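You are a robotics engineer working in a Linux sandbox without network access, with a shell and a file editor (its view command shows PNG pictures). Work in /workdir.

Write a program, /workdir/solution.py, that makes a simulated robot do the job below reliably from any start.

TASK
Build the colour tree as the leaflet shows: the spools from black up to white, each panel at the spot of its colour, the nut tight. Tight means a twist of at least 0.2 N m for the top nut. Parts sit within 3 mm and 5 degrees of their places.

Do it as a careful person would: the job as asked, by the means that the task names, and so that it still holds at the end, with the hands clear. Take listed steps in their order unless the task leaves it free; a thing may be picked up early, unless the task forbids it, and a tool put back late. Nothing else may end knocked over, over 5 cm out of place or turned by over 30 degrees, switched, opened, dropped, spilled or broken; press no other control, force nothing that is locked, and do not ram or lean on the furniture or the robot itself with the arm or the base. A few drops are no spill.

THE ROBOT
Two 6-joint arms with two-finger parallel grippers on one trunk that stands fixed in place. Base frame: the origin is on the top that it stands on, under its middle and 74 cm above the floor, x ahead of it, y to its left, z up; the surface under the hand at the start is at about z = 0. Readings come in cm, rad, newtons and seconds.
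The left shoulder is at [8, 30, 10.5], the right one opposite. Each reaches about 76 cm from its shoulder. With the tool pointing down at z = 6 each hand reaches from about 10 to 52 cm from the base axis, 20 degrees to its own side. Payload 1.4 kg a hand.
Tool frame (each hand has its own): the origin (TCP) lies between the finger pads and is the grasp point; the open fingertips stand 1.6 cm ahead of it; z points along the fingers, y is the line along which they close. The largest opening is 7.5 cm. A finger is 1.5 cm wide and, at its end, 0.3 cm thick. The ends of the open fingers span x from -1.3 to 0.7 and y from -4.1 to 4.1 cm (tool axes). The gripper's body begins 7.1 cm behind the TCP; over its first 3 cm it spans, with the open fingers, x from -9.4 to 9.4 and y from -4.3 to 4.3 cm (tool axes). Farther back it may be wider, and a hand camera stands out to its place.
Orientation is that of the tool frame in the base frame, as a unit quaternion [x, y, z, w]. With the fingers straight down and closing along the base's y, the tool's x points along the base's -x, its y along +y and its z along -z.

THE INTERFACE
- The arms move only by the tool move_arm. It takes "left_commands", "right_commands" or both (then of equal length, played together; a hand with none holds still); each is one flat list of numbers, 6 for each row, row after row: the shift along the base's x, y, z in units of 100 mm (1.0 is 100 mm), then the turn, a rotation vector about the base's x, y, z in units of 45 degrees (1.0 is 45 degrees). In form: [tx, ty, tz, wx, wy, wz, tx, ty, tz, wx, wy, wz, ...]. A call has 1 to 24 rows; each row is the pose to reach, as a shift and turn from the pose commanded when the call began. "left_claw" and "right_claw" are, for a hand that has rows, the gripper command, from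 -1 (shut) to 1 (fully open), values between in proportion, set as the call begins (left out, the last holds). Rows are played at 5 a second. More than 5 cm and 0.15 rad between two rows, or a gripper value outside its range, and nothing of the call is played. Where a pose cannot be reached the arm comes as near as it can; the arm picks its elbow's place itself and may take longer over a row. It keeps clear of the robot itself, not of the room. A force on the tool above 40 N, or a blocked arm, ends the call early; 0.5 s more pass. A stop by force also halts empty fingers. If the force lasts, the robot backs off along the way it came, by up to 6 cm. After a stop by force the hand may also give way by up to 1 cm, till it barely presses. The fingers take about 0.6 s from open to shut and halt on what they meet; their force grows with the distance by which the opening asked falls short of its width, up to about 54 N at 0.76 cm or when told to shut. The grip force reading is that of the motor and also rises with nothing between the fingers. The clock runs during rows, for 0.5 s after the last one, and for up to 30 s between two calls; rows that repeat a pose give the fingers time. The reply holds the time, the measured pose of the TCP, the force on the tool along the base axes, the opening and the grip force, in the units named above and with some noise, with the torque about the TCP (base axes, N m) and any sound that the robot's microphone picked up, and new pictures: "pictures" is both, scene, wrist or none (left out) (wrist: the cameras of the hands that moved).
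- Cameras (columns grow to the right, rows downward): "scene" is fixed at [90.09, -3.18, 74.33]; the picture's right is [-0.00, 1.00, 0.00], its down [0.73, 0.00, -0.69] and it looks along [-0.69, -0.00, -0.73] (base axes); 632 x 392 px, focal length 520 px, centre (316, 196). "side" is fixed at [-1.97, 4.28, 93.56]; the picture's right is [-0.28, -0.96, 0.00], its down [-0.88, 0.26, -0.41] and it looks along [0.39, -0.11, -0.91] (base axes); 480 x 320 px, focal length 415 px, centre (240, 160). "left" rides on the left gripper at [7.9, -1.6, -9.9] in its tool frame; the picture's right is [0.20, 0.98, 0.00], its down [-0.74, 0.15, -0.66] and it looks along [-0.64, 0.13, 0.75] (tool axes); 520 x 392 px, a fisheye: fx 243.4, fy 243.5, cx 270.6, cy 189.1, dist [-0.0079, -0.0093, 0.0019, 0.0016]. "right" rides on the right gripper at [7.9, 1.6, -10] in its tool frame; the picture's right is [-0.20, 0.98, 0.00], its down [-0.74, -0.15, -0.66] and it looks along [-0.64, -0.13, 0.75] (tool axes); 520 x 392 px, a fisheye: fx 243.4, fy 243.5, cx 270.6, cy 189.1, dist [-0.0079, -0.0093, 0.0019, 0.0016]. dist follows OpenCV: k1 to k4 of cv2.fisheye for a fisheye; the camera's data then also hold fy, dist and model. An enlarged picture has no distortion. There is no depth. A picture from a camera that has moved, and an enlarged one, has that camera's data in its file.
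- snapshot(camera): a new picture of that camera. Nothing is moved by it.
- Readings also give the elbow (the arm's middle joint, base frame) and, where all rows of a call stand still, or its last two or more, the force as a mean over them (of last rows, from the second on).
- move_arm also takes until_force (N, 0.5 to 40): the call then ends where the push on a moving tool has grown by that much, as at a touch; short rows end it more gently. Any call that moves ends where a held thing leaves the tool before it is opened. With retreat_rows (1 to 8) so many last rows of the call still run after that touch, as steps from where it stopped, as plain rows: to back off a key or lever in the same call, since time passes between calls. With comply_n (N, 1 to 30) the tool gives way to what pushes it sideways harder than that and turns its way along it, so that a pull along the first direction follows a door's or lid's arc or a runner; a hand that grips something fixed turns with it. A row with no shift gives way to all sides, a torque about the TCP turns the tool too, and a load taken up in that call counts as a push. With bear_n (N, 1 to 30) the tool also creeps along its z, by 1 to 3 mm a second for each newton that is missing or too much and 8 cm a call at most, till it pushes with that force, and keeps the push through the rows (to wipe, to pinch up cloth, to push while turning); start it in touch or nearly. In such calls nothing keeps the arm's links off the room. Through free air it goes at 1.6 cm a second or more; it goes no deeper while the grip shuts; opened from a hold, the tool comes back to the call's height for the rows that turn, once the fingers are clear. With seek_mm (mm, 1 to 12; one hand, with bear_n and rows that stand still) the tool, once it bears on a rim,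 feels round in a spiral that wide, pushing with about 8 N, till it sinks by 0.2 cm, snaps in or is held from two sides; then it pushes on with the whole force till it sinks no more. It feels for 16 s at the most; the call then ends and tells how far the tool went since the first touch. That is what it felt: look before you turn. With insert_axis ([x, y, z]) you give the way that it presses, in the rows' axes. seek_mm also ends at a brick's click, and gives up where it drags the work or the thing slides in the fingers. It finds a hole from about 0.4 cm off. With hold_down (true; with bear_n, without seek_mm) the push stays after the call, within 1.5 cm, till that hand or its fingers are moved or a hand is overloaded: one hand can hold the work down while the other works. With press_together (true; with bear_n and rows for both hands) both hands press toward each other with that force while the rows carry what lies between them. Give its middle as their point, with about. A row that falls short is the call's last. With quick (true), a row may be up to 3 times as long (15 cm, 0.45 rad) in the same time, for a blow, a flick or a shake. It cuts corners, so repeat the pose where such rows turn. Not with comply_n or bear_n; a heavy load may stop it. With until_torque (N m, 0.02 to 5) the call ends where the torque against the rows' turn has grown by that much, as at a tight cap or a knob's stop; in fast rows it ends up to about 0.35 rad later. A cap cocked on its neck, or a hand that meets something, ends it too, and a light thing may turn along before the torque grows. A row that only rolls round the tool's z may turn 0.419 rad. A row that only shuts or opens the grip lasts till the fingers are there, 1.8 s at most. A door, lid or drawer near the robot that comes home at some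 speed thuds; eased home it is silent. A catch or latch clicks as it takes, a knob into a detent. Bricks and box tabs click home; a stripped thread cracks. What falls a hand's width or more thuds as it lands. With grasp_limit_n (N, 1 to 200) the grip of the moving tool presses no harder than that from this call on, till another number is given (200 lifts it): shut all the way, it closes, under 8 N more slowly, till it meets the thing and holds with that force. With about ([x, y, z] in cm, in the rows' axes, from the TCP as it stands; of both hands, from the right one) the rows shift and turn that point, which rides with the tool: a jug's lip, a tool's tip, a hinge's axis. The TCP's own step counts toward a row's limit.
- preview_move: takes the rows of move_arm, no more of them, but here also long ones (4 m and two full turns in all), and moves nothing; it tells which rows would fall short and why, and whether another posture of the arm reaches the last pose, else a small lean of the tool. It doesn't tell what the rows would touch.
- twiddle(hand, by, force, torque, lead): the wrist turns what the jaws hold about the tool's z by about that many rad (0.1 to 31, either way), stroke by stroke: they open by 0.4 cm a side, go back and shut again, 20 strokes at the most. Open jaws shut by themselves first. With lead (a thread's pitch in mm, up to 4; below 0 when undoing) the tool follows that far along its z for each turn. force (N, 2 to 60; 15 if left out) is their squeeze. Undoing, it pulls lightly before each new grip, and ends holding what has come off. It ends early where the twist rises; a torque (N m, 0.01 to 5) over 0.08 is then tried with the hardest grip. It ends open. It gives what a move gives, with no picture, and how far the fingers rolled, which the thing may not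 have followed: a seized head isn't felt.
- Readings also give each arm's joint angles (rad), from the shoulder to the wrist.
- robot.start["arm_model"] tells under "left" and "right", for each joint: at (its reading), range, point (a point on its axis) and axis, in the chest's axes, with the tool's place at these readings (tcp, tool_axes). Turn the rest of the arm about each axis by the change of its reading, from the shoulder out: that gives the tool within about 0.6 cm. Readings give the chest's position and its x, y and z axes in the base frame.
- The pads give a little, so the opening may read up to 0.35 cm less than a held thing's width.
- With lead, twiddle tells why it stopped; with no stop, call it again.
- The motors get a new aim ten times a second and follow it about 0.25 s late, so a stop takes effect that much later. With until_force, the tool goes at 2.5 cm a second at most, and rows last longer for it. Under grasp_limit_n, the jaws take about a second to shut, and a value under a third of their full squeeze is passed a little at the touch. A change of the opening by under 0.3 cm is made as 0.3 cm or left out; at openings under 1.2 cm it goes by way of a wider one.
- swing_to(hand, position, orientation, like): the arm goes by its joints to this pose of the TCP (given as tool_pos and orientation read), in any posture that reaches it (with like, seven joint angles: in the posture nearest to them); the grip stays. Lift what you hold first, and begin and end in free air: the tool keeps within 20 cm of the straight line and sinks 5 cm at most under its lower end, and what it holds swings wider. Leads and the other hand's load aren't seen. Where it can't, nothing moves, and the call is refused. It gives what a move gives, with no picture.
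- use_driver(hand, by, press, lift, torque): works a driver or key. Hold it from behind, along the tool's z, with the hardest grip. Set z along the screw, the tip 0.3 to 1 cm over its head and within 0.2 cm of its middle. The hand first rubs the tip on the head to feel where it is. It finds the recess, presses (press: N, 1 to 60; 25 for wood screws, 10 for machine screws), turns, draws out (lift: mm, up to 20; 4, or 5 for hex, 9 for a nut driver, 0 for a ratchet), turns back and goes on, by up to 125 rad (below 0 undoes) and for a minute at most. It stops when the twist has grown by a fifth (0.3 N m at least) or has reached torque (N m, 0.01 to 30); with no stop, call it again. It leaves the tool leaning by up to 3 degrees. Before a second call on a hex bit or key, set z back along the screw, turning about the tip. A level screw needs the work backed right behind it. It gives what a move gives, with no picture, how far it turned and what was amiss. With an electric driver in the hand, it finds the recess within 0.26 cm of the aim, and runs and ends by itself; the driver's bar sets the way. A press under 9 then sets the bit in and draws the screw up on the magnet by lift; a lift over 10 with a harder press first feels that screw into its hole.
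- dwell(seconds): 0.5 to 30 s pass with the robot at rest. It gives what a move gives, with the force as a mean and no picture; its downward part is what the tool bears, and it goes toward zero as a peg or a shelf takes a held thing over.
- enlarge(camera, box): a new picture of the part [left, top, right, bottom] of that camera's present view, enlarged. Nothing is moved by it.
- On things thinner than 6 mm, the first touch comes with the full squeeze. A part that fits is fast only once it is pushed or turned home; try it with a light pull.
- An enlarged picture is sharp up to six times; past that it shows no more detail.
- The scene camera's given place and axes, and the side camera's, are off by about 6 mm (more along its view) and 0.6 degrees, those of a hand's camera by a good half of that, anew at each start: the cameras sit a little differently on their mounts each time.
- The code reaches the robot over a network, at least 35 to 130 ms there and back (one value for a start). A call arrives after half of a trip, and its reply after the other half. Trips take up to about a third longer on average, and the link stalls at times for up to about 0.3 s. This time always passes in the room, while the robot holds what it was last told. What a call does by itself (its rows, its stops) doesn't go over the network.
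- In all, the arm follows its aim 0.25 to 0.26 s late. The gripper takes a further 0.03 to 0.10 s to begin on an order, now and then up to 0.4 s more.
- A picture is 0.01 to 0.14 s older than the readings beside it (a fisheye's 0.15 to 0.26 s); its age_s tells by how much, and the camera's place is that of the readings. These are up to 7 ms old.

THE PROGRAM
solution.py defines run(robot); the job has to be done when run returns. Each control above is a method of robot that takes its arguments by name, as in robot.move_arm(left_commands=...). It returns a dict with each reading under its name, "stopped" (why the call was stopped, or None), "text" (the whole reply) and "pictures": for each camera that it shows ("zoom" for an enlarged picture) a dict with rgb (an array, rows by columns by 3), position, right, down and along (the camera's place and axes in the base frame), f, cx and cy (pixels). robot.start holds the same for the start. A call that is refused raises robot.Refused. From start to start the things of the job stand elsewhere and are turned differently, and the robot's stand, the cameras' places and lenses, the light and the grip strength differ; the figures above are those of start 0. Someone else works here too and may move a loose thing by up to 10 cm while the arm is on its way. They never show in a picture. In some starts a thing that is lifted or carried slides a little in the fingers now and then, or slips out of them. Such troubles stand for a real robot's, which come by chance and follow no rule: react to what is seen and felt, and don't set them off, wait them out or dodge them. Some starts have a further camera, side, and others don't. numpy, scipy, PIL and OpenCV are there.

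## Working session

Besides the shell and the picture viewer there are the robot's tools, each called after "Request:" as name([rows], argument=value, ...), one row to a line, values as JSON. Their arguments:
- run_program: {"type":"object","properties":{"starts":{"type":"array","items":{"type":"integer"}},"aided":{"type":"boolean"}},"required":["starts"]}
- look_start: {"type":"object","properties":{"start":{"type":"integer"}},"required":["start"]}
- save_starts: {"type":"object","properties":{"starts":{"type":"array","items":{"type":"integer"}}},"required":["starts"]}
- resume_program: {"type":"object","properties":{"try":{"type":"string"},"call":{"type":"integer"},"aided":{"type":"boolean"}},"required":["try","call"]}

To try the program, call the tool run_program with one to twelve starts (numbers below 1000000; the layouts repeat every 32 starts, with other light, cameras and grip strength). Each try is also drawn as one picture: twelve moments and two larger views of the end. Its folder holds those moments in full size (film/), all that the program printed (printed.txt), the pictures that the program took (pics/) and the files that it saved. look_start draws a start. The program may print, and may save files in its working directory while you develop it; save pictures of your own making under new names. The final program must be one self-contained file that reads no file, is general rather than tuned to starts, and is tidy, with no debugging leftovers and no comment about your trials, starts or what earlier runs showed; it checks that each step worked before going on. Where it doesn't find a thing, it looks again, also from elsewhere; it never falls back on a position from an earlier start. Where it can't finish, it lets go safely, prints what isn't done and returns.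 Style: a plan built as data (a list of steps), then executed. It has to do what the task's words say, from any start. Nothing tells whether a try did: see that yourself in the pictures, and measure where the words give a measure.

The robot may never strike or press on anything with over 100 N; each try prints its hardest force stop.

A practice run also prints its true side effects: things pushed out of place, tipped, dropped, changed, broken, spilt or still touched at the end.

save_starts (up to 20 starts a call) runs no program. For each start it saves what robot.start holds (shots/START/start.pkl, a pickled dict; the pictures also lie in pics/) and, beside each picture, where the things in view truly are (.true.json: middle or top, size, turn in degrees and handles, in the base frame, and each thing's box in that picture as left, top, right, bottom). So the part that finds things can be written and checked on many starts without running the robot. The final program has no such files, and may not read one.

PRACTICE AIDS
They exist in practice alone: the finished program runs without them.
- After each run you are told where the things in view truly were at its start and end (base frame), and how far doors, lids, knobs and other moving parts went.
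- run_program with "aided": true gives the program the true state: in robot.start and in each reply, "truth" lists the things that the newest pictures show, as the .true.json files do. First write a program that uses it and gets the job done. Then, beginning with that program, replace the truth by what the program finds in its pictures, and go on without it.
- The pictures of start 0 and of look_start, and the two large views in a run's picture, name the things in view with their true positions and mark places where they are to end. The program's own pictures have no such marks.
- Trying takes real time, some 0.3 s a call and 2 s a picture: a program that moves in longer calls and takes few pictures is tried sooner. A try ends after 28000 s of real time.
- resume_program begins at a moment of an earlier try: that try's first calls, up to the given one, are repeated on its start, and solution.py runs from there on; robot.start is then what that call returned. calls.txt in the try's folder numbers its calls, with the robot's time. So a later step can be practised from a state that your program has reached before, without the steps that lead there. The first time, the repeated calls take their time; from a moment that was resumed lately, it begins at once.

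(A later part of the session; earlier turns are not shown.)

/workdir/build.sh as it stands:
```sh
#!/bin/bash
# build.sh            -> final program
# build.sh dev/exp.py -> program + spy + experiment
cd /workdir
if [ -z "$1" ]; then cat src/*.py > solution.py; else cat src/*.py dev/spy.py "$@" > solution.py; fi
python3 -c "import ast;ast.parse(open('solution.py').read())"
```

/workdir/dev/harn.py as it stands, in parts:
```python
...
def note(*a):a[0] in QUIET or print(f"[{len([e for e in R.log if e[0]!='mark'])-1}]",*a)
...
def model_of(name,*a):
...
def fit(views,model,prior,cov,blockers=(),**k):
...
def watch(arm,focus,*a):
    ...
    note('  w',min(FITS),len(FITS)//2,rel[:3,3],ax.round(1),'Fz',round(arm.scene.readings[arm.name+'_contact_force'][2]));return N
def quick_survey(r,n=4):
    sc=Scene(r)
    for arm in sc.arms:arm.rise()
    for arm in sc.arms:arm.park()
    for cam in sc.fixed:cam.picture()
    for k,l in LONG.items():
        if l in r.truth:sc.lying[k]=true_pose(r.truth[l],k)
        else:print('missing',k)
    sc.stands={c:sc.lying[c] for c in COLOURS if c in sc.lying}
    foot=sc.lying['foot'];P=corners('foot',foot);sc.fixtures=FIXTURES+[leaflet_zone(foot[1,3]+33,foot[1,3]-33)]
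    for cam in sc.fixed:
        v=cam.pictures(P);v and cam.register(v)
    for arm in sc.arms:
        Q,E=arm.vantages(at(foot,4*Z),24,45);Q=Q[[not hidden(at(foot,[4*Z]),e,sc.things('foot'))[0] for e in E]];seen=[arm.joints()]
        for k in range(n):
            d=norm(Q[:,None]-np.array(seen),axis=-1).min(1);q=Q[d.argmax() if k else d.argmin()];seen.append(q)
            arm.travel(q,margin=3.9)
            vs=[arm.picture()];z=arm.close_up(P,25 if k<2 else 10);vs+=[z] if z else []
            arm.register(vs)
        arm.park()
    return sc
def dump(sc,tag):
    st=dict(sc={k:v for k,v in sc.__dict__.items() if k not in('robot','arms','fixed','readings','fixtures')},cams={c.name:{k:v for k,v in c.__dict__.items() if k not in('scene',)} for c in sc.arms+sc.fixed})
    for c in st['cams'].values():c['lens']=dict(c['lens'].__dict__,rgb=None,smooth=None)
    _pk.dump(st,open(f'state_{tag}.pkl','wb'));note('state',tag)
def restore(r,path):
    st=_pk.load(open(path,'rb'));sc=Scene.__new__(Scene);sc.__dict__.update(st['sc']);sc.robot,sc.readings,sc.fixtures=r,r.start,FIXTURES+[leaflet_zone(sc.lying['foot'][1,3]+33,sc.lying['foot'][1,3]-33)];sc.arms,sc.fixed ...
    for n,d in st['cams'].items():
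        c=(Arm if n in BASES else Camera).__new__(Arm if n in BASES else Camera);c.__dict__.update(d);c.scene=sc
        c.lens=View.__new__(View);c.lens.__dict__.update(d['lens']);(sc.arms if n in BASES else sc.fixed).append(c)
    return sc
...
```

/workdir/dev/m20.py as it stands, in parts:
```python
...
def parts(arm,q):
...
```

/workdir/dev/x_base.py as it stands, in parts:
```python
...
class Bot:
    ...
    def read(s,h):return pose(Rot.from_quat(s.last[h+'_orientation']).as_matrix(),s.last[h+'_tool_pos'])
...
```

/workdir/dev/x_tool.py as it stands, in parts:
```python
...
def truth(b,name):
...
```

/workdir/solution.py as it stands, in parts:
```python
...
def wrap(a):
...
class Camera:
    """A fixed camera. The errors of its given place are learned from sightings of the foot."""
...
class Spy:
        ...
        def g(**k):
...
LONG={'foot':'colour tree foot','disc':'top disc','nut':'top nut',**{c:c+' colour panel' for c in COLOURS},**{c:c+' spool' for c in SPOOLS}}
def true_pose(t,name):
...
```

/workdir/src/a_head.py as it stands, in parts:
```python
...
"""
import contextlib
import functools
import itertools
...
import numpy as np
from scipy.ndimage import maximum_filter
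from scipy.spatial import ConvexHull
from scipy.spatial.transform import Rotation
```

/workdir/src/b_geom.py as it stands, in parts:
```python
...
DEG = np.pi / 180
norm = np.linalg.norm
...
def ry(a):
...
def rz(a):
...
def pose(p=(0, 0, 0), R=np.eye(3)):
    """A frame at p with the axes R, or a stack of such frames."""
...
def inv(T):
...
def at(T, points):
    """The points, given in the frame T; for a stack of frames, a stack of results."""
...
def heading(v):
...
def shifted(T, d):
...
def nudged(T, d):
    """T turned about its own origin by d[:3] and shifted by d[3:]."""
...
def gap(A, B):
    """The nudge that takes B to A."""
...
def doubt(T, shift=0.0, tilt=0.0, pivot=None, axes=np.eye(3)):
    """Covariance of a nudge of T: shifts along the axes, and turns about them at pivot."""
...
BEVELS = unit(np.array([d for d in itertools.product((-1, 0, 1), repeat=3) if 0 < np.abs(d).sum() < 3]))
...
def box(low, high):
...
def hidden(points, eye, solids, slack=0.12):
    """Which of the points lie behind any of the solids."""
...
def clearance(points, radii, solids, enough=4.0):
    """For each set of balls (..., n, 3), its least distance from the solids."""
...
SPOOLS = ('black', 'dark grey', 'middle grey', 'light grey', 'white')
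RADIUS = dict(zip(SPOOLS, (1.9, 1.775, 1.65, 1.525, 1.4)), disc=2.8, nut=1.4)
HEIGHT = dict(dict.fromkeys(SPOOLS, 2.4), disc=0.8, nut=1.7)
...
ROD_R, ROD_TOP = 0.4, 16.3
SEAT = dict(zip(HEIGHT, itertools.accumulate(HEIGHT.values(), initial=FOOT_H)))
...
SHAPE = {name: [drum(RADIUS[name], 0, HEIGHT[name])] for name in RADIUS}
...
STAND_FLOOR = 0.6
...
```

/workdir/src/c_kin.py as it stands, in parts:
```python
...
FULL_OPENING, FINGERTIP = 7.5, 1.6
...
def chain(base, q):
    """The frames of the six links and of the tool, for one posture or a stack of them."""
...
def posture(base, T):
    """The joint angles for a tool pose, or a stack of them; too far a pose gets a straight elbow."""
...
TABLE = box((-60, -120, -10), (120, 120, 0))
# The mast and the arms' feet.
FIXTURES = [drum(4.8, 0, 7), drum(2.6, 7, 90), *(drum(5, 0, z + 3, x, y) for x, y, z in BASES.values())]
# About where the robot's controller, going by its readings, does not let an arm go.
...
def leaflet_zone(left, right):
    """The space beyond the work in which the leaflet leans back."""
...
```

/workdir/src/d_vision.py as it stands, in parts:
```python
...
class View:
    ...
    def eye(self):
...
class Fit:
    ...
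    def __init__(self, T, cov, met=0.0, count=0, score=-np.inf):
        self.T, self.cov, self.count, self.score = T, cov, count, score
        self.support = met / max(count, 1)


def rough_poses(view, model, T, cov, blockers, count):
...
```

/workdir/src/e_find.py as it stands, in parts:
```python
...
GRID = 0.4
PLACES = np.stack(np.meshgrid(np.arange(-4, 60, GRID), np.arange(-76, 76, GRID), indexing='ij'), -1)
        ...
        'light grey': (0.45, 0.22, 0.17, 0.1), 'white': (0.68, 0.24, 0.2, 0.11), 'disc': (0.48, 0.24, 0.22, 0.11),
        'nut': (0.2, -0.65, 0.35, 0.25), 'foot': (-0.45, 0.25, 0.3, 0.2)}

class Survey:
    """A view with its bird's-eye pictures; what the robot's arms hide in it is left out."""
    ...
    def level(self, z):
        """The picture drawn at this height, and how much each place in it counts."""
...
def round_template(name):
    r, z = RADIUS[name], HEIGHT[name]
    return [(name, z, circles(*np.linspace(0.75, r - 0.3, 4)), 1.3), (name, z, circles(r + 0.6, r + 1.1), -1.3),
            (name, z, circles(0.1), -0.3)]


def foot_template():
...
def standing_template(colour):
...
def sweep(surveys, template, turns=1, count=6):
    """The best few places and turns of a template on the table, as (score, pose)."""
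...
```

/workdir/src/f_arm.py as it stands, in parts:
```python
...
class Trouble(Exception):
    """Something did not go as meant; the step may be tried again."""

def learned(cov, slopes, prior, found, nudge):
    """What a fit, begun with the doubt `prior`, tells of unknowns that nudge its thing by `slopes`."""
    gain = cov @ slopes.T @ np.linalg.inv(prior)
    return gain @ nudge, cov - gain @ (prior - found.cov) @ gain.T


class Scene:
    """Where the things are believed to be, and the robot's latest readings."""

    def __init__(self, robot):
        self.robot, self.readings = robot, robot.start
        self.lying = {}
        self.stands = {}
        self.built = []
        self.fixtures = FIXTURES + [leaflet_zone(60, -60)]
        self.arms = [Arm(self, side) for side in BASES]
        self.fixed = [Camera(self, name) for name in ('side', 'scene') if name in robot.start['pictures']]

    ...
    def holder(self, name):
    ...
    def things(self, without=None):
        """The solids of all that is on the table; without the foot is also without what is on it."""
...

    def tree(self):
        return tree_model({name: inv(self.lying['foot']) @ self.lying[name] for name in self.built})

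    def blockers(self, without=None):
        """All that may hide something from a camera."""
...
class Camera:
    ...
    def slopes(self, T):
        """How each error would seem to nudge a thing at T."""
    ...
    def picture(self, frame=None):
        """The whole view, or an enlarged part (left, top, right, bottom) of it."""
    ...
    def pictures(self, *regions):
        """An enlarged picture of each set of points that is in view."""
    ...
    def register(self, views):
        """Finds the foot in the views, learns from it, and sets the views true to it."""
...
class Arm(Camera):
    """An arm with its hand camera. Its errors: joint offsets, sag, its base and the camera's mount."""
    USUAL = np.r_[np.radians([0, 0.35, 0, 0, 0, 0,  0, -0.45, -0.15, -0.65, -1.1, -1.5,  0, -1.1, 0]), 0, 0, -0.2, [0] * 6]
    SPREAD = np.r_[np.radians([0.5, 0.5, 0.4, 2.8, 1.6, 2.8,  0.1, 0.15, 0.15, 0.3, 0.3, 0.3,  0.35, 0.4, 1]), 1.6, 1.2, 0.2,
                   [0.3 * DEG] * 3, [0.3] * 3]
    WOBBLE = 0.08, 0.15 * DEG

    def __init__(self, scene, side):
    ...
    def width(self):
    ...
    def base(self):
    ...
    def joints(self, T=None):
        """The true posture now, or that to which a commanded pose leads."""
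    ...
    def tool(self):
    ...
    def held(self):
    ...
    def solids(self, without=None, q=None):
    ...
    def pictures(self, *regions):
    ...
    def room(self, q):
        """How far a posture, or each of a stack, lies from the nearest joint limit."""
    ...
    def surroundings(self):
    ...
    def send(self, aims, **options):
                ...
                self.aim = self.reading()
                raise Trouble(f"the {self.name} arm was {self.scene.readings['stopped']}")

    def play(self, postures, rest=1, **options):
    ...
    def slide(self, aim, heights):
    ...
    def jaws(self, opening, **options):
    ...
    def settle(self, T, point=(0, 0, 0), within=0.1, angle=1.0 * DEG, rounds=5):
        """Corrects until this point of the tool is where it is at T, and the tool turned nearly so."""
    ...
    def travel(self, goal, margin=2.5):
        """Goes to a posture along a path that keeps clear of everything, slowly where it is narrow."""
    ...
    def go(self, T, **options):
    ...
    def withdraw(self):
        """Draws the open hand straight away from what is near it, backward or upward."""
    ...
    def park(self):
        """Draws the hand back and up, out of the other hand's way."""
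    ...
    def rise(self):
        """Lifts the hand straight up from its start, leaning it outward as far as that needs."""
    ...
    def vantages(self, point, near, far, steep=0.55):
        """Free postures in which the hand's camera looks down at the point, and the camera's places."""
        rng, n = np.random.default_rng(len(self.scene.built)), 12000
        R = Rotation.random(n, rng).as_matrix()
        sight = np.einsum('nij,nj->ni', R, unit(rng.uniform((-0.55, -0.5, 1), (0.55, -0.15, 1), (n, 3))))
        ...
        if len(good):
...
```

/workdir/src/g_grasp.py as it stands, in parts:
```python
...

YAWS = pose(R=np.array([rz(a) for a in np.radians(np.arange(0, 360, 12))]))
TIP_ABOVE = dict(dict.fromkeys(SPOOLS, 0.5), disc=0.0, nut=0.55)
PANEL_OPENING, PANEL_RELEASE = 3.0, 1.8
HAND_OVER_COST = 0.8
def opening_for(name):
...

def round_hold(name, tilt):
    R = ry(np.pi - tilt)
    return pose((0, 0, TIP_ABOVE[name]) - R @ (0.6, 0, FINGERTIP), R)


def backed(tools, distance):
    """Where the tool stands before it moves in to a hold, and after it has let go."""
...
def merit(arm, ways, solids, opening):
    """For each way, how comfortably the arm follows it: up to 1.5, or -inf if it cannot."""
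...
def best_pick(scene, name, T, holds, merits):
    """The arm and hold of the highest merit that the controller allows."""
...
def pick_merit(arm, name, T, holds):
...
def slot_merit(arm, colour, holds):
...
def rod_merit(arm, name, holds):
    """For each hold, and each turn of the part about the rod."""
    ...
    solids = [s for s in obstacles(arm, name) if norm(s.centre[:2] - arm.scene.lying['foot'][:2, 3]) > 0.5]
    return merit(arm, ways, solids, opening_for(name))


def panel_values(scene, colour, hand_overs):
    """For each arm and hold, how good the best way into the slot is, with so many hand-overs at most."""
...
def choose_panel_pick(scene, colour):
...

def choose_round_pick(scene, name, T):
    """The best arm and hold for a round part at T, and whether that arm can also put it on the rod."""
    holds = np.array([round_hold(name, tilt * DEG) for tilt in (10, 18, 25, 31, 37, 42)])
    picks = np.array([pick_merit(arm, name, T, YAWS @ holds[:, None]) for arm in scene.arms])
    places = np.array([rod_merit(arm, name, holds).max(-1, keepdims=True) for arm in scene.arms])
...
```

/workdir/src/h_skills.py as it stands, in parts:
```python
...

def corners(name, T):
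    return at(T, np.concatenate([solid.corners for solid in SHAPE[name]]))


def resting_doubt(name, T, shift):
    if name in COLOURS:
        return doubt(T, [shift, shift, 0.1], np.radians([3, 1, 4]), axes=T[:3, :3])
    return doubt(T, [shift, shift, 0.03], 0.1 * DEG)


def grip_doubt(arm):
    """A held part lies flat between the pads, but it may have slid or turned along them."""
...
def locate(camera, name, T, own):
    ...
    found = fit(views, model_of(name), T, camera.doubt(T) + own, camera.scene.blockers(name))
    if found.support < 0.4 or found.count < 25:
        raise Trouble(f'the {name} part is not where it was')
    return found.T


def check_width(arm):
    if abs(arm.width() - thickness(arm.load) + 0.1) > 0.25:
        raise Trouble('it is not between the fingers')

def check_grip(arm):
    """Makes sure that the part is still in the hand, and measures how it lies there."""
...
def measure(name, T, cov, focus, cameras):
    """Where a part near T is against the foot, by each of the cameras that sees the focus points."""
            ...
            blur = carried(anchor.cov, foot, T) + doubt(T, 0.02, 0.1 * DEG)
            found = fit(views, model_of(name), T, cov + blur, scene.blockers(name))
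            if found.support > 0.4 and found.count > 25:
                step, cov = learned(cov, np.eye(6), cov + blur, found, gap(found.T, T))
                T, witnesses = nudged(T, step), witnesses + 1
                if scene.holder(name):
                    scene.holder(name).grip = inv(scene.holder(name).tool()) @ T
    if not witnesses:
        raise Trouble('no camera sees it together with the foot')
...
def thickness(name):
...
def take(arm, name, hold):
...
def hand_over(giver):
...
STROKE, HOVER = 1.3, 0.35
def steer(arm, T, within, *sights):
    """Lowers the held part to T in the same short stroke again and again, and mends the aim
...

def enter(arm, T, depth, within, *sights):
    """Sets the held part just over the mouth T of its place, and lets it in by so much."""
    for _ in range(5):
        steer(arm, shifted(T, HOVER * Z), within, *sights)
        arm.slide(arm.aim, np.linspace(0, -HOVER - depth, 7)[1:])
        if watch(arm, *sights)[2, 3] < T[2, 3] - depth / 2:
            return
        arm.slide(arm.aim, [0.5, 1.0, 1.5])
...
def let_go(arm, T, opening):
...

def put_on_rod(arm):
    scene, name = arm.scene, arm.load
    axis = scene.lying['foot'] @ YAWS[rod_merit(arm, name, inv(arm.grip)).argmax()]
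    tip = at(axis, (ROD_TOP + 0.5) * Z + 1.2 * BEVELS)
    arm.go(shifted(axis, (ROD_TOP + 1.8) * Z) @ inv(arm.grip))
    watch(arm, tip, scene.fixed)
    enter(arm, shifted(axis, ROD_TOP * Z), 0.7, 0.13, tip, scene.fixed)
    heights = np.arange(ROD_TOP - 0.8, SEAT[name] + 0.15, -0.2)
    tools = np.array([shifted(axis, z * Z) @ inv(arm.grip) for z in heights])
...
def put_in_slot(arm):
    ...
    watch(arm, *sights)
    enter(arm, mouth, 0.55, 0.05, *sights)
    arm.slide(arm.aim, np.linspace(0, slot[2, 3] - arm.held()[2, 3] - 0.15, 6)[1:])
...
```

```bash
cd /workdir; export OMP_NUM_THREADS=1 OPENBLAS_NUM_THREADS=1; cat > dev/ed.py <<'E'
def sub(p,a,b):
    p='/workdir/'+(p if '/' in p else 'src/'+p);s=open(p).read();assert s.count(a)==1,(p,a,s.count(a));open(p,'w').write(s.replace(a,b))
def app(p,b):
    open('/workdir/src/'+p,'a').write(b)
E
python3 - <<'E'
exec(open('dev/ed.py').read())
sub('a_head.py',"from scipy.ndimage import maximum_filter\n","from scipy.ndimage import maximum_filter, minimum_filter1d\nfrom scipy.optimize import linear_sum_assignment\n")
sub('a_head.py',"import contextlib\n","import collections\nimport contextlib\n")
# move corners / resting_doubt / learned up
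sub('h_skills.py','''def corners(name, T):
    return at(T, np.concatenate([solid.corners for solid in SHAPE[name]]))


def resting_doubt(name, T, shift):
    if name in COLOURS:
        return doubt(T, [shift, shift, 0.1], np.radians([3, 1, 4]), axes=T[:3, :3])
    return doubt(T, [shift, shift, 0.03], 0.1 * DEG)


''','')
app('b_geom.py','''

def corners(name, T):
    return at(T, np.concatenate([solid.corners for solid in SHAPE[name]]))


def resting_doubt(name, T, shift):
    if name in COLOURS:
        return doubt(T, [shift, shift, 0.1], np.radians([3, 1, 4]), axes=T[:3, :3])
    return doubt(T, [shift, shift, 0.03], 0.1 * DEG)
''')
sub('f_arm.py','''def learned(cov, slopes, prior, found, nudge):
    """What a fit, begun with the doubt `prior`, tells of unknowns that nudge its thing by `slopes`."""
    gain = cov @ slopes.T @ np.linalg.inv(prior)
    return gain @ nudge, cov - gain @ (prior - found.cov) @ gain.T


''','')
app('d_vision.py','''

def learned(cov, slopes, prior, found, nudge):
    """What a fit, begun with the doubt `prior`, tells of unknowns that nudge its thing by `slopes`."""
    gain = cov @ slopes.T @ np.linalg.inv(prior)
    return gain @ nudge, cov - gain @ (prior - found.cov) @ gain.T


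def refine(views, model, T, cov, blur, blockers, tries=3):
    """Betters a pose T and its doubt by views whose own errors blur it. Also gives the fit."""
    found = fit(views, model, T, cov + blur, blockers, tries)
    if found.good:
        step, cov = learned(cov, np.eye(6), cov + blur, found, gap(found.T, T))
        T = nudged(T, step)
    return T, cov, found
''')
sub('d_vision.py',"""        self.support = met / max(count, 1)
""","""        self.support = met / max(count, 1)
        self.good = self.support > 0.4 and count > 25
""")
sub('h_skills.py',"    if found.support < 0.4 or found.count < 25:\n","    if not found.good:\n")
sub('h_skills.py',"""            found = fit(views, model_of(name), T, cov + blur, scene.blockers(name))
            if found.support > 0.4 and found.count > 25:
                step, cov = learned(cov, np.eye(6), cov + blur, found, gap(found.T, T))
                T, witnesses = nudged(T, step), witnesses + 1
                if scene.holder(name):
                    scene.holder(name).grip = inv(scene.holder(name).tool()) @ T
""","""            T, cov, found = refine(views, model_of(name), T, cov, blur, scene.blockers(name))
            witnesses += found.good
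            if scene.holder(name):
                scene.holder(name).grip = inv(scene.holder(name).tool()) @ T
""")
sub('e_find.py',"'nut': (0.2, -0.65, 0.35, 0.25)","'nut': (0.1, -0.6, 0.5, 0.3)")
sub('e_find.py',"""    r, z = RADIUS[name], HEIGHT[name]
""","""    r, z = RADIUS[name], 1.2 if name == 'nut' else HEIGHT[name]
""")
app('e_find.py','''

def examine(surveys, name, T, blockers):
    """Fits a part near T to the pictures that show that place best. Gives their support, and the pose."""
    cell = tuple(np.rint((T[:2, 3] - PLACES[0, 0]) / GRID).astype(int).clip(0, np.subtract(PLACES.shape[:2], 1)))

    def clarity(survey):
        sharpness = min(survey.view.f[0] / norm(survey.view.eye - T[:3, 3]), 20)
        weight = survey.level(HEIGHT.get(name, 8.1))[1][cell]
        return weight and weight * sharpness * (1 - hidden(corners(name, T), survey.view.eye, blockers).mean())

    cov, met, count = resting_doubt(name, T, 0.6), 0, 20
    for survey in sorted(filter(clarity, surveys), key=clarity)[:-6:-1]:
        blur = doubt(T, 0.35, 0.5 * DEG, survey.view.eye)
        T, cov, found = refine([survey.view], model_of(name), T, cov, blur, blockers, 1)
        met, count = met + found.support * found.count, count + found.count
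    return met / count, T


def find_panel(surveys, colour, blockers):
    """The pose of a panel that stands in a stand, or None."""
    best = 0.55, None
    for score, T in sweep(surveys, standing_template(colour), 48, 4):
        support, T = examine(surveys, colour, shifted(T, STAND_FLOOR * Z), blockers)
        best = max(best, (support + 0.5 * score, T), key=lambda pair: pair[0])
    return best[1]


def find_rounds(surveys, names, blockers):
    """The poses of the turned parts. The spools look alike, so the places are shared out among all."""
    places, worth, poses = [], np.zeros((len(names), 10 * len(names))), {}
    for row, name in enumerate(names):
        for score, T in sweep(surveys, round_template(name), count=10 if name == 'nut' else 6):
            if clearance(at(T, [0.5 * Z]), 0, blockers) > 0.5:
                support, T = examine(surveys, name, T, blockers)
                column = next((k for k, p in enumerate(places) if norm(p - T[:3, 3]) < 2), len(places))
                places += [T[:3, 3]] * (column == len(places))
                if support + 0.5 * score > max(worth[row, column], 0.72):
                    worth[row, column], poses[row, column] = support + 0.5 * score, T
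    return {names[row]: poses[row, column] for row, column in zip(*linear_sum_assignment(-worth)) if worth[row, column]}
''')
# scene
sub('f_arm.py',"""        self.fixtures = FIXTURES + [leaflet_zone(60, -60)]
""","""        self.fixtures = FIXTURES + [leaflet_zone(60, -60), UNKNOWN]
        self.dice = np.random.default_rng(0)
""")
sub('f_arm.py',"""    def tree(self):
""","""    def set_foot(self, T):
        for name in self.built:
            self.lying[name] = T @ inv(self.lying['foot']) @ self.lying[name]
        self.lying['foot'] = T

    def fence(self, *more):
        \"\"\"Keeps the arms to the part of the table on which the work lies.\"\"\"
        middle, ys = self.lying['foot'][1, 3], [T[1, 3] for T in self.lying.values()]
        left, right = max(62, max(ys) + 17), min(-62, min(ys) - 17)
        self.fixtures = [*FIXTURES, leaflet_zone(middle + 33, middle - 33), *more,
                         box((-20, left, 0), (90, 120, 28)), box((-20, -120, 0), (90, right, 28))]

    def tree(self):
""")
sub('f_arm.py',"""        rng, n = np.random.default_rng(len(self.scene.built)), 12000
""","""        rng, n = self.scene.dice, 12000
""")
sub('f_arm.py',"""[0.5, 0.5, 0.4, 2.8, 1.6, 2.8,  0.1, 0.15, 0.15, 0.3, 0.3, 0.3,  0.35, 0.4, 1]), 1.6, 1.2, 0.2,""","""[0.5, 0.5, 0.4, 2.8, 1.6, 2.8,  0.1, 0.15, 0.15, 0.3, 0.3, 0.3,  0.35, 0.4, 1.2]), 2, 1.6, 0.2,""")
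sub('c_kin.py',"""# The mast and the arms' feet.
""","""# The space that the arms stay out of while they do not know what stands on the table.
UNKNOWN = box((-10, -90, 0), (70, 90, 16))
# The mast and the arms' feet.
""")
# nut merit
sub('g_grasp.py',"""    return merit(arm, ways, solids, opening_for(name))


def panel_values""","""    merits = merit(arm, ways, solids, opening_for(name))
    return minimum_filter1d(merits, 2 * round(SWING / YAW_STEP) + 1, mode='wrap') if name == 'nut' else merits


def panel_values""")
sub('g_grasp.py',"""YAWS = pose(R=np.array([rz(a) for a in np.radians(np.arange(0, 360, 12))]))
""","""YAW_STEP = 12 * DEG
YAWS = pose(R=np.array([rz(k * YAW_STEP) for k in range(30)]))
# The nut is turned in strokes that swing the leaning hand so far to each side.
SWING = 4 * YAW_STEP
""")
sub('g_grasp.py',"""def round_hold(name, tilt):
    R = ry(np.pi - tilt)
    return pose((0, 0, TIP_ABOVE[name]) - R @ (0.6, 0, FINGERTIP), R)
""","""def round_holds(name):
    R = np.array([ry(np.pi - tilt * DEG) for tilt in (10, 18, 25, 31, 37, 42)])
    return pose((0, 0, TIP_ABOVE[name]) - R @ (0.6, 0, FINGERTIP), R)
""")
sub('g_grasp.py',"""    holds = np.array([round_hold(name, tilt * DEG) for tilt in (10, 18, 25, 31, 37, 42)])
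""","""    holds = round_holds(name)
""")
sub('f_arm.py',"""                raise Trouble(f"the {self.name} arm was {self.scene.readings['stopped']}")
""","""                raise Stopped(f"the {self.name} arm was {self.scene.readings['stopped']}")
""")
sub('f_arm.py','''class Scene:
''','''class Stopped(Trouble):
    """A move ended early."""


class Scene:
''')
sub('h_skills.py','''def enter(arm, T, depth, within, *sights):
    """Sets the held part just over the mouth T of its place, and lets it in by so much."""
    for _ in range(5):
        steer(arm, shifted(T, HOVER * Z), within, *sights)
        arm.slide(arm.aim, np.linspace(0, -HOVER - depth, 7)[1:])
        if watch(arm, *sights)[2, 3] < T[2, 3] - depth / 2:
''','''def enter(arm, T, push, depth, within, *sights):
    """Sets the held part just over the mouth T of its place, and pushes until it is in by `depth`."""
    for _ in range(5):
        steer(arm, shifted(T, HOVER * Z), within, *sights)
        arm.slide(arm.aim, np.linspace(0, -HOVER - push, 7)[1:])
        if watch(arm, *sights)[2, 3] < T[2, 3] - depth:
''')
sub('h_skills.py',"enter(arm, mouth, 0.55, 0.05, *sights)","enter(arm, mouth, 0.55, 0.27, 0.05, *sights)")
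sub('h_skills.py','''def put_on_rod(arm):
    scene, name = arm.scene, arm.load
    axis = scene.lying['foot'] @ YAWS[rod_merit(arm, name, inv(arm.grip)).argmax()]
    tip = at(axis, (ROD_TOP + 0.5) * Z + 1.2 * BEVELS)
    arm.go(shifted(axis, (ROD_TOP + 1.8) * Z) @ inv(arm.grip))
    watch(arm, tip, scene.fixed)
    enter(arm, shifted(axis, ROD_TOP * Z), 0.7, 0.13, tip, scene.fixed)
''','''def rod_axis(arm, name, hold):
    """The foot's frame, turned about the rod so that the hold suits the arm best."""
    return arm.scene.lying['foot'] @ YAWS[rod_merit(arm, name, hold).argmax()]


def set_on_tip(arm, axis, *entry):
    sights = at(axis, (ROD_TOP + 0.5) * Z + 1.2 * BEVELS), arm.scene.fixed
    arm.go(shifted(axis, (ROD_TOP + 1.8) * Z) @ inv(arm.grip))
    watch(arm, *sights)
    enter(arm, shifted(axis, ROD_TOP * Z), *entry, *sights)


def put_on_rod(arm):
    scene, name = arm.scene, arm.load
    axis = rod_axis(arm, name, inv(arm.grip))
    set_on_tip(arm, axis, 0.7, 0.35, 0.13)
''')
app('h_skills.py','''

def set_down(arm, places):
    """Lowers the held part to the table at the best of these resting poses, and lets it go."""
    name, hold = arm.load, inv(arm.grip)
    merits = pick_merit(arm, name, places, hold)
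    if not np.isfinite(merits).any():
        raise Trouble('there is no free place for it')
    T = places[merits.argmax()]
    arm.go(shifted(T, 3 * Z) @ hold)
    arm.settle(shifted(T, 0.1 * Z) @ hold, within=0.2)
    let_go(arm, T, opening_for(name))


# ---------------------------------------------------------------- the nut

PITCH, NUT_GRIP, TWIST = 0.125, 35, 0.3


def swing(arm, axis, z, hold, way, **options):
    """Takes the hand round the rod from one end of a stroke to the other; -1 is clockwise."""
    tools = np.array([axis @ pose(z * Z, rz(way * a)) @ hold for a in np.linspace(-SWING, SWING, 17)[1:]])
    arm.play(posture(arm.base(), tools), **options)


def start_on_thread(arm):
    """Sets the held nut on the rod's tip and gives it its first stroke."""
    axis = rod_axis(arm, 'nut', inv(arm.grip))
    set_on_tip(arm, axis @ pose(R=rz(SWING)), 0.45, 0.1, 0.07)
    z = arm.held()[2, 3]
    arm.scene.lying['nut'], arm.load = shifted(axis, z * Z), None
    arm.scene.built.append('nut')
    swing(arm, axis, z - 0.15, inv(arm.grip), -1)
    arm.jaws(opening_for('nut'))
    arm.withdraw()


def nut_height(arm):
    scene, T = arm.scene, arm.scene.lying['nut']
    play = doubt(T, [0.03, 0.03, 0.25], 0.3 * DEG)
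    scene.lying['nut'] = measure('nut', T, play, corners('nut', T), [arm, *scene.fixed])
    return scene.lying['nut'][2, 3] - scene.lying['foot'][2, 3]


def screw_down(arm, hold):
    """Turns the nut stroke by stroke, until it is down and the twist has stopped two strokes running."""
    axis, opening = rod_axis(arm, 'nut', hold), opening_for('nut')
    first = axis @ pose(R=rz(SWING)) @ hold
    arm.jaws(opening)
    arm.go(shifted(backed(first, 3), (ROD_TOP + 1) * Z))
    z, stops = nut_height(arm), 0
    arm.settle(shifted(first, z * Z), within=0.2)
    for stroke in range(45):
        if abs(arm.jaws(0, grasp_limit_n=NUT_GRIP) - thickness('nut') + 0.15) > 0.3:
            raise Trouble('the fingers did not get hold of it')
        try:
            swing(arm, axis, z - 0.1, hold, -1, until_torque=TWIST)
            stops, z = 0, z - PITCH * SWING / np.pi
        except Stopped:
            stops += 1
        arm.jaws(opening)
        if stops or stroke % 4 == 3:
            z = nut_height(arm)
        if stops > 1:
            if z > SEAT['nut'] + 0.1:
                raise Trouble('it jams before it is down')
            return arm.withdraw()
        turned = heading((inv(axis) @ arm.tool() @ inv(hold))[:3, 0])
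        swing(arm, axis, z, hold, 1, turned)
    raise Trouble('it does not get tight')
''')
sub('h_skills.py','''def swing(arm, axis, z, hold, way, **options):
    """Takes the hand round the rod from one end of a stroke to the other; -1 is clockwise."""
    tools = np.array([axis @ pose(z * Z, rz(way * a)) @ hold for a in np.linspace(-SWING, SWING, 17)[1:]])
    arm.play(posture(arm.base(), tools), **options)
''','''def swing(arm, axis, z, hold, end, **options):
    """Takes the hand round the rod to one end of a stroke, in step with a nut at the height z."""
    now = heading((inv(axis) @ arm.tool() @ inv(hold))[:3, 0])
    angles = np.linspace(now, end, int(abs(end - now) / 0.11) + 2)[1:]
    arm.play(posture(arm.base(), np.array([axis @ pose(z * Z, rz(a)) @ hold for a in angles])), **options)
''')
sub('h_skills.py',"swing(arm, axis, z - 0.15, inv(arm.grip), -1)","swing(arm, axis, z - 0.15, inv(arm.grip), -SWING)")
sub('h_skills.py',"swing(arm, axis, z - 0.1, hold, -1, until_torque=TWIST)","swing(arm, axis, z - 0.1, hold, -SWING, until_torque=TWIST)")
sub('h_skills.py',"""        turned = heading((inv(axis) @ arm.tool() @ inv(hold))[:3, 0])
        swing(arm, axis, z, hold, 1, turned)
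""","""        swing(arm, axis, z, hold, SWING)
""")
E
cat > src/i_survey.py <<'E'


# ---------------------------------------------------------------- surveying the table

def record(camera, view):
    return Survey(view, [solid for arm in camera.scene.arms for solid in arm.solids()])


def scan(arm):
    """Takes the hand's camera along an arc above the table, and pauses for each view."""
    for a in (-1, -0.35, 0.35, 1):
        q = posture(arm.base(), arm.base() @ pose(R=rz(a)) @ pose((24, 0, 13), ry(np.pi - 28 * DEG)))
        if arm.room(q) > 0 and arm.clearance(q[None], arm.surroundings())[0] > 2:
            arm.travel(q)
            yield arm
    arm.park()


def tour(arm, point, stops):
    """Takes the hand's camera to very different postures from which it sees the point, and pauses in each."""
    q, _ = arm.vantages(point, 24, 52)
    seen = [arm.joints()]
    for stop in range(min(stops, len(q))):
        novelty = norm(q[:, None] - np.array(seen), axis=-1).min(1)
        seen.append(q[novelty.argmax() if stop else novelty.argmin()])
        arm.travel(seen[-1], margin=3.9)
        yield arm
    arm.park()


def find_foot(scene):
    for camera in itertools.chain(scene.fixed, *map(scan, scene.arms)):
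        guesses = [T for _, T in sweep([record(camera, camera.picture())], foot_template(), 60, 2)]
        for T in [scene.lying['foot']] * ('foot' in scene.lying) + guesses if 0 else guesses:
            pass
E
cat > src/i_survey.py <<'E'


# ---------------------------------------------------------------- surveying the table

def record(camera, view):
    return Survey(view, [solid for arm in camera.scene.arms for solid in arm.solids()])


def scan(arm):
    """Takes the hand's camera along an arc above the table, and pauses for each view."""
    for a in (-1, -0.35, 0.35, 1):
        q = posture(arm.base(), arm.base() @ pose(R=rz(a)) @ pose((24, 0, 13), ry(np.pi - 28 * DEG)))
        if arm.room(q) > 0 and arm.clearance(q[None], arm.surroundings())[0] > 2:
            arm.travel(q)
            yield arm
    arm.park()


def tour(arm, point, stops):
    """Takes the hand's camera to very different postures from which it sees the point, and pauses in each."""
    q, _ = arm.vantages(point, 24, 52)
    seen = [arm.joints()]
    for stop in range(min(stops, len(q))):
        novelty = norm(q[:, None] - np.array(seen), axis=-1).min(1)
        seen.append(q[novelty.argmax() if stop else novelty.argmin()])
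        arm.travel(seen[-1], margin=3.9)
        yield arm
    arm.park()


def find_foot(scene):
    """Looks for the foot with one camera after another: first where it was, if that is known."""
    known = [scene.lying['foot']] if 'foot' in scene.lying else []
    for camera in itertools.chain(scene.fixed, *map(scan, scene.arms)):
        for guess in known + [T for _, T in sweep([record(camera, camera.picture())], foot_template(), 60, 2)]:
            views = camera.pictures(corners('foot', guess))
            if views:
                own = doubt(guess, [1.5, 1.5, 0], [0, 0, 4 * DEG])
                T, _, found = refine(views, scene.tree(), guess, own, camera.doubt(guess), scene.blockers('foot'))
                if found.support > 0.5 and found.count > 120:
                    if not known or norm(gap(T, known[0]) * [8, 8, 8, 1, 1, 1]) > 0.4:
                        scene.set_foot(T)
                    return
    raise Trouble('the foot is not to be seen')


def photograph(scene):
    """Pictures of the whole table. On the way each camera learns its errors from the foot."""
    foot, surveys = scene.lying['foot'], []
    for camera in itertools.chain(scene.fixed, *(tour(arm, at(foot, 4 * Z), 4) for arm in scene.arms)):
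        views = camera.pictures(corners('foot', foot))
        if views and camera.register(views) and camera in scene.arms:
            surveys.append(record(camera, views[0]))
    for camera in scene.fixed:
        tiles = [box((x, y, 0), (x + 28, y + 32, 4)).corners for x in (1, 27) for y in foot[1, 3] + (-50, -22, 6, 34) - np.float64(8)]
        surveys += [record(camera, view) for view in [camera.picture(), *camera.pictures(*tiles)]]
    for arm in itertools.chain(*map(scan, scene.arms)):
        surveys += [record(arm, arm.picture()), record(arm, arm.picture((140, 0, 400, 200)))]
    return surveys


def find_parts(scene, surveys, names):
    for name in names:
        scene.lying.pop(name, None)
    for colour in (name for name in names if name in COLOURS):
        T = find_panel(surveys, colour, scene.things())
        if T is not None:
            scene.lying[colour] = T
    for colour in (name for name in names if name in COLOURS and name in scene.lying):
        scene.lying[colour] = scene.stands[colour] = examine(surveys, colour, scene.lying[colour], scene.things(colour))[1]
    scene.lying.update(find_rounds(surveys, [name for name in names if name in RADIUS], scene.things()))


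def survey(scene):
    """Finds the foot and all parts that are still to be built in, looking again from elsewhere for any missing."""
    for arm in scene.arms:
        arm.park()
    find_foot(scene)
    for arm in scene.arms:
        arm.park()
    scene.fence(UNKNOWN)
    names = [name for name in (*COLOURS, *RADIUS) if name not in scene.built and not scene.holder(name)]
    surveys = photograph(scene)
    find_parts(scene, surveys, names)
    for x in (18, 38):
        if set(names) <= set(scene.lying):
            break
        for y in scene.lying['foot'][1, 3] + np.array([-36, -12, 12, 36]):
            for arm in tour(scene.arms[y < 0], np.array([x, y, 2]), 2):
                surveys += [record(arm, view) for view in arm.pictures(np.array([x, y, 2]) + 13 * BEVELS)]
        find_parts(scene, surveys, names)
    scene.fence()
E
sed -i 's/for y in foot\[1, 3\] + (-50, -22, 6, 34) - np.float64(8)\]/for y in foot[1, 3] + np.arange(-58, 30, 28)]/; s/scene.arms\[y < 0\]/scene.arms[int(y < 0)]/' src/i_survey.py
cat > src/j_plan.py <<'E'


# ---------------------------------------------------------------- the steps

def raise_hands(scene):
    for arm in scene.arms:
        arm.rise()


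def free_places(scene, name):
    """Upright poses on the open table, where either hand has room to come by."""
    points = np.array(list(itertools.product(range(16, 42, 3), range(-24, 25, 4), [0])), float)
    points = points[clearance(points[:, None] + Z, RADIUS[name], scene.things() + scene.fixtures, 6) > 4.5]
    return pose(points)


def fetch_round(scene, name):
    """Gets a turned part into a hand that can put it on the rod; from afar, by way of the table's middle."""
    for _ in range(3):
        arm = scene.holder(name)
        if arm is None:
            arm, hold = choose_round_pick(scene, name)
            take(arm, name, hold)
        if rod_merit(arm, name, inv(arm.grip)).max() > 0:
            return arm
        places = free_places(scene, name)
        values = np.array([round_values(scene, name, T)[1].max() for T in places])
        set_down(arm, (places[values > values.max() - 0.15][:, None] @ YAWS).reshape(-1, 4, 4))
    raise Trouble('no hand gets it to the rod')


def thread_on(scene, name):
    put_on_rod(fetch_round(scene, name))


def plug_in(scene, colour):
    arm = scene.holder(colour)
    if arm is None:
        arm, hold = choose_panel_pick(scene, colour)
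        take(arm, colour, hold)
    for _ in range(5):
        if slot_merit(arm, colour, inv(arm.grip)) > 0:
            check_grip(arm)
            return put_in_slot(arm)
        arm = hand_over(arm)
    raise Trouble('no hand gets it to its slot')


def start_nut(scene, name):
    start_on_thread(fetch_round(scene, name))


def tighten_nut(scene):
    holds = round_holds('nut')
    merits = np.array([rod_merit(arm, 'nut', holds).max(-1) for arm in scene.arms])
    side, k = np.unravel_index(merits.argmax(), merits.shape)
    scene.arms[1 - side].park()
    screw_down(scene.arms[side], holds[k])


def clear_hands(scene):
    for arm in scene.arms:
        arm.park()


Step = collections.namedtuple('Step', 'title action part', defaults=[None])
PLAN = [Step('raise the hands', raise_hands),
        Step('find the parts', survey),
        *(Step(f'put the {name} spool on the rod', thread_on, name) for name in SPOOLS),
        *(Step(f'put the {colour} panel in its slot', plug_in, colour)
          for colour in ('yellow', 'orange', 'red', 'purple', 'blue', 'green')),
        Step('put the disc on the rod', thread_on, 'disc'),
        Step('start the nut on its thread', start_nut, 'nut'),
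        Step('tighten the nut', tighten_nut),
        Step('clear the hands', clear_hands)]
ATTEMPTS = 5


# ---------------------------------------------------------------- carrying out the plan

def regain_footing(scene, part):
    """After trouble: backs the hands off, and looks at the table anew unless the part is still in a hand."""
    for arm in scene.arms:
        try:
            check_width(arm)
        except Trouble:
            arm.load = None
    for arm in scene.arms:
        if not arm.load:
            arm.jaws(min(FULL_OPENING, arm.width() + 1.5))
        arm.withdraw()
    if not (part and scene.holder(part)):
        survey(scene)


def carry_out(scene, step):
    for attempt in range(ATTEMPTS):
        try:
            if attempt:
                regain_footing(scene, step.part)
            if step.part is None:
                step.action(scene)
            elif step.part in scene.lying or scene.holder(step.part):
                step.action(scene, step.part)
            else:
                raise Trouble('it is not to be found')
            return True
        except (Trouble, scene.robot.Refused) as trouble:
            print(f'Trouble with "{step.title}": {trouble}')
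    return False


def give_up(scene, steps):
    print('Not done:', '; '.join(step.title for step in steps))


def run(robot):
    scene = Scene(robot)
    for index, step in enumerate(PLAN):
        if not carry_out(scene, step):
            return give_up(scene, PLAN[index:])
    print('The colour tree is built.')
E
python3 - <<'E'
exec(open('dev/ed.py').read())
s=open('src/g_grasp.py').read();i=s.index('def choose_round_pick')
open('src/g_grasp.py','w').write(s[:i]+'''def round_values(scene, name, T):
    """For each arm and hold of a turned part at T: the merit of the pick, and that of the whole way to the rod."""
    holds = round_holds(name)
    picks = np.array([pick_merit(arm, name, T, YAWS @ holds[:, None]) for arm in scene.arms])
    return picks, picks + [rod_merit(arm, name, holds).max(-1, keepdims=True) for arm in scene.arms]


def choose_round_pick(scene, name):
    picks, totals = round_values(scene, name, scene.lying[name])
    holds = (YAWS @ round_holds(name)[:, None]).reshape(-1, 4, 4)
    return best_pick(scene, name, scene.lying[name], holds, np.maximum(totals, picks - 0.3))
''')
sub('h_skills.py',"""    if abs(arm.width() - thickness(arm.load) + 0.1) > 0.25:
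""","""    if not arm.load or abs(arm.width() - thickness(arm.load) + 0.1) > 0.25:
""")
E
grep -n "def run" -A8 dev/harn.py
```

```text
86:def run(robot):
87-    global R
88-    R=Spy(robot)
89-    try:main(R)
90-    except Exception:print(_tb.format_exc()[-900:])
91-    finally:R.save();_pk.dump(RECS,open('fits.pkl','wb'))
```

```bash
cd /workdir; export OMP_NUM_THREADS=1 OPENBLAS_NUM_THREADS=1; python3 - <<'E'
exec(open('dev/ed.py').read())
sub('g_grasp.py',"np.maximum(totals, picks - 0.3))","np.maximum(totals, picks + 1.5 - HAND_OVER_COST))")
s=open('dev/harn.py').read()
s=s[:s.index('def quick_survey')]+'''def audit(sc):
    if LONG['foot'] not in R.truth:return note('found',sorted(set(LONG)-set(sc.lying)),'missing')
    F=true_pose(R.truth[LONG['foot']],'foot');g=gap(sc.lying['foot'],F);A=F@inv(sc.lying['foot']);o=[]
    for n in (*COLOURS,*RADIUS):
        if n in sc.built or sc.holder(n):continue
        if n not in sc.lying:o.append(n[:3]+' MISSING');continue
        if LONG[n] not in R.truth:o.append(n[:3]+' ?');continue
        t=R.truth[LONG[n]];T=A@sc.lying[n];d=norm(at(T,(2,0,6.75) if n in COLOURS else (0,0,HEIGHT[n]/2))-t['centre']);y=wrap(heading(T[:3,0])-t['yaw']*DEG)/DEG
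        o.append(f"{n[:3]} {d:.1f}"+(f"/{y:.0f}" if n in COLOURS else ''))
    note('survey foot',g[3:5].round(1),round(g[2]/DEG,1),' '.join(o),'base',[a.errors[15:17].round(1).tolist() for a in sc.arms],'t',round(sc.readings['time']))
_survey=survey
def survey(sc,*a):
    FITS.clear();_survey(sc,*a);audit(sc)
_register=Camera.register
def _reg(self,views):
    f=_register(self,views)
    if not self.scene.built and not any(a.load for a in self.scene.arms):REG.append(f"{self.name[:2]}{FITS[-1]}")
    return f
REG=[];Camera.register=_reg
PLAN=[s._replace(action=survey) if s.action is _survey else s for s in PLAN]
_carry=carry_out
def carry_out(sc,step):
    k=[s.title for s in PLAN].index(step.title);note('>',step.title)
    if k>1:dump(sc,k)
    return _carry(sc,step)
_regain=regain_footing
def regain_footing(sc,*a):
    note('regain');return _regain(sc,*a)
def resume(r,path,k):
    sc=restore(r,path)
    for i,step in enumerate(PLAN[k:],k):
        if not carry_out(sc,step):return give_up(sc,PLAN[i:])
_run=run
def main(r):_run(r)
'''+s[s.index('def dump'):]
s=s.replace("if k not in('robot','arms','fixed','readings','fixtures')","if k not in('robot','arms','fixed','readings','fixtures')").replace("_pk.dump(st,open(f'state_{tag}.pkl','wb'));note('state',tag)","st['call']=len(R.log)-1;_pk.dump(st,open(f'state_{tag}.pkl','wb'))")
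s=s.replace("sc.robot,sc.readings,sc.fixtures=r,r.start,FIXTURES+[leaflet_zone(sc.lying['foot'][1,3]+33,sc.lying['foot'][1,3]-33)];","sc.robot,sc.readings=r,r.start;sc.dice=np.random.default_rng(0);sc.fence();")
open('dev/harn.py','w').write(s)
E
cat > dev/e14.py <<'E'
PLAN=PLAN[:2]
def main(r):
    t=_time.process_time();_run(r);print(REG,round(_time.process_time()-t))
E
./build.sh dev/harn.py dev/e14.py; python3 -m pyflakes solution.py 2>/dev/null | head
```

```text
(no output)
```

Request:
run_program(starts=[33,40], aided=true)

```text
start 33: the program ran to its end; ended at 16 s after 6 calls; force stops 0; side effects: none; picture: runs/028_start33/film.png
truly, at the start (base frame, cm): colour tree foot middle [38.1, 9.5, 8.2], turned -97.0 degrees; black spool middle [18.6, -7.7, 1.2], turned 62.0 degrees; dark grey spool middle [27.2, 24.8, 1.2], turned 29.0 degrees; middle grey spool middle [24.3, -0.8, 1.2], turned 31.0 degrees; light grey spool middle [22.6, 6.6, 1.2], turned 121.0 degrees; white spool middle [38.0, 26.3, 1.2], turned -59.0 degrees; red colour panel middle [44.3, -11.8, 7.4], turned 12.0 degrees; orange colour panel middle [45.2, 40.0, 7.4], turned 6.0 degrees; yellow colour panel middle [45.6, -17.8, 7.4], turned 12.0 degrees; green colour panel middle [43.0, -5.7, 7.4], turned 12.0 degrees; blue colour panel middle [45.9, 33.8, 7.4], turned 6.0 degrees; purple colour panel middle [44.5, 46.1, 7.4], turned 6.0 degrees; top disc middle [21.3, 14.3, 0.4], turned 77.0 degrees; top nut middle [21.5, -17.4, 0.9], turned 34.0 degrees; slotted stand middle [43.2, -12.2, 1.1], turned 12.0 degrees; slotted stand middle [44.0, 39.6, 1.1], turned 6.0 degrees
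truly, at the end (base frame, cm): colour tree foot middle [38.1, 9.5, 8.2], turned -97.0 degrees; black spool middle [18.6, -7.7, 1.2], turned 62.0 degrees; dark grey spool middle [27.2, 24.8, 1.2], turned 29.0 degrees; middle grey spool middle [24.3, -0.8, 1.2], turned 31.0 degrees; light grey spool middle [22.6, 6.6, 1.2], turned 121.0 degrees; white spool middle [38.0, 26.3, 1.2], turned -59.0 degrees; red colour panel middle [44.3, -11.8, 7.4], turned 12.0 degrees; orange colour panel middle [45.2, 40.0, 7.4], turned 6.0 degrees; yellow colour panel middle [45.6, -17.8, 7.4], turned 12.0 degrees; green colour panel middle [43.0, -5.7, 7.4], turned 12.0 degrees; blue colour panel middle [45.9, 33.8, 7.4], turned 6.0 degrees; purple colour panel middle [44.5, 46.1, 7.4], turned 6.0 degrees; top disc middle [21.3, 14.3, 0.4], turned 77.0 degrees; top nut middle [21.5, -17.4, 0.9], turned 34.0 degrees; flat brush middle [27.2, -75.6, 17.1], turned 97.0 degrees; flat brush middle [26.2, -76.1, 16.8], turned 98.0 degrees
[0] > raise the hands
[2] > find the parts
e "solution.py", line 1900, in run
    if not carry_out(scene, step):
           ~~~~~~~~~^^^^^^^^^^^^^
  File "solution.py", line 2009, in carry_out
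    return _carry(sc,step)
  File "solution.py", line 1882, in carry_out
    step.action(scene)
    ~~~~~~~~~~~^^^^^^^
  File "solution.py", line 1997, in survey
    FITS.clear();_survey(sc,*a);audit(sc)
                 ~~~~~~~^^^^^^^
  File "solution.py", line 1766, in survey
    find_foot(scene)
    ~~~~~~~~~^^^^^^^
  File "solution.py", line 1727, in find_foot
    T, _, found = refine(views, scene.tree(), guess, own, camera.doubt(guess), scene.blockers('foot'))
                  ~~~~~~^^^^^^^^^^^^^^^^^^^^^^^^^^^^^^^^^^^^^^^^^^^^^^^^^^^^^^^^^^^^^^^^^^^^^^^^^^^^^^
  File "solution.py", line 722, in refine
    found = fit(views, model, T, cov + blur, blockers, tries)
TypeError: fit() takes from 4 to 5 positional arguments but 6 were given

start 40: the program ran to its end; ended at 17 s after 6 calls; force stops 0; side effects: none; picture: runs/028_start40/film.png
truly, at the start (base frame, cm): colour tree foot middle [36.7, -28.3, 8.2], turned -16.0 degrees; black spool middle [14.6, -37.7, 1.2], turned -70.0 degrees; dark grey spool middle [15.8, -20.6, 1.2], turned 68.0 degrees; middle grey spool middle [17.3, -48.2, 1.2], turned 26.0 degrees; light grey spool middle [25.0, -47.3, 1.2], turned -30.0 degrees; white spool middle [9.8, -16.9, 1.2], turned 2.0 degrees; red colour panel middle [41.5, -57.1, 7.4], turned 52.0 degrees; orange colour panel middle [36.9, -4.9, 7.4], turned -38.0 degrees; yellow colour panel middle [46.4, -60.9, 7.4], turned 52.0 degrees; green colour panel middle [36.7, -53.2, 7.4], turned 52.0 degrees; blue colour panel middle [33.0, -9.7, 7.4], turned -38.0 degrees; purple colour panel middle [40.7, 0.0, 7.4], turned -38.0 degrees; top disc middle [15.9, -3.2, 0.4], turned -115.0 degrees; top nut middle [17.5, -57.3, 0.9],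 turned -43.0 degrees; slotted stand middle [41.0, -58.2, 1.1], turned 52.0 degrees; slotted stand middle [35.7, -4.3, 1.1], turned -38.0 degrees
truly, at the end (base frame, cm): colour tree foot middle [36.7, -28.3, 8.2], turned -16.0 degrees; black spool middle [14.6, -37.7, 1.2], turned -70.0 degrees; dark grey spool middle [15.8, -20.6, 1.2], turned 68.0 degrees; middle grey spool middle [17.3, -48.2, 1.2], turned 26.0 degrees; light grey spool middle [25.0, -47.3, 1.2], turned -30.0 degrees; white spool middle [9.8, -16.9, 1.2], turned 2.0 degrees; red colour panel middle [41.5, -57.1, 7.4], turned 52.0 degrees; orange colour panel middle [36.9, -4.9, 7.4], turned -38.0 degrees; yellow colour panel middle [46.4, -60.9, 7.4], turned 52.0 degrees; green colour panel middle [36.7, -53.2, 7.4], turned 52.0 degrees; blue colour panel middle [33.0, -9.7, 7.4], turned -38.0 degrees; purple colour panel middle [40.7, 0.0, 7.4], turned -38.0 degrees; top disc middle [15.9, -3.2, 0.4], turned -115.0 degrees; top nut middle [17.5, -57.3, 0.9], turned -43.0 degrees; slotted stand middle [41.0, -58.2, 1.1], turned 52.0 degrees
[0] > raise the hands
[2] > find the parts
e "solution.py", line 1900, in run
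    if not carry_out(scene, step):
           ~~~~~~~~~^^^^^^^^^^^^^
  File "solution.py", line 2009, in carry_out
    return _carry(sc,step)
  File "solution.py", line 1882, in carry_out
    step.action(scene)
    ~~~~~~~~~~~^^^^^^^
  File "solution.py", line 1997, in survey
    FITS.clear();_survey(sc,*a);audit(sc)
                 ~~~~~~~^^^^^^^
  File "solution.py", line 1766, in survey
    find_foot(scene)
    ~~~~~~~~~^^^^^^^
  File "solution.py", line 1727, in find_foot
    T, _, found = refine(views, scene.tree(), guess, own, camera.doubt(guess), scene.blockers('foot'))
                  ~~~~~~^^^^^^^^^^^^^^^^^^^^^^^^^^^^^^^^^^^^^^^^^^^^^^^^^^^^^^^^^^^^^^^^^^^^^^^^^^^^^^
  File "solution.py", line 722, in refine
    found = fit(views, model, T, cov + blur, blockers, tries)
TypeError: fit() takes from 4 to 5 positional arguments but 6 were given
```

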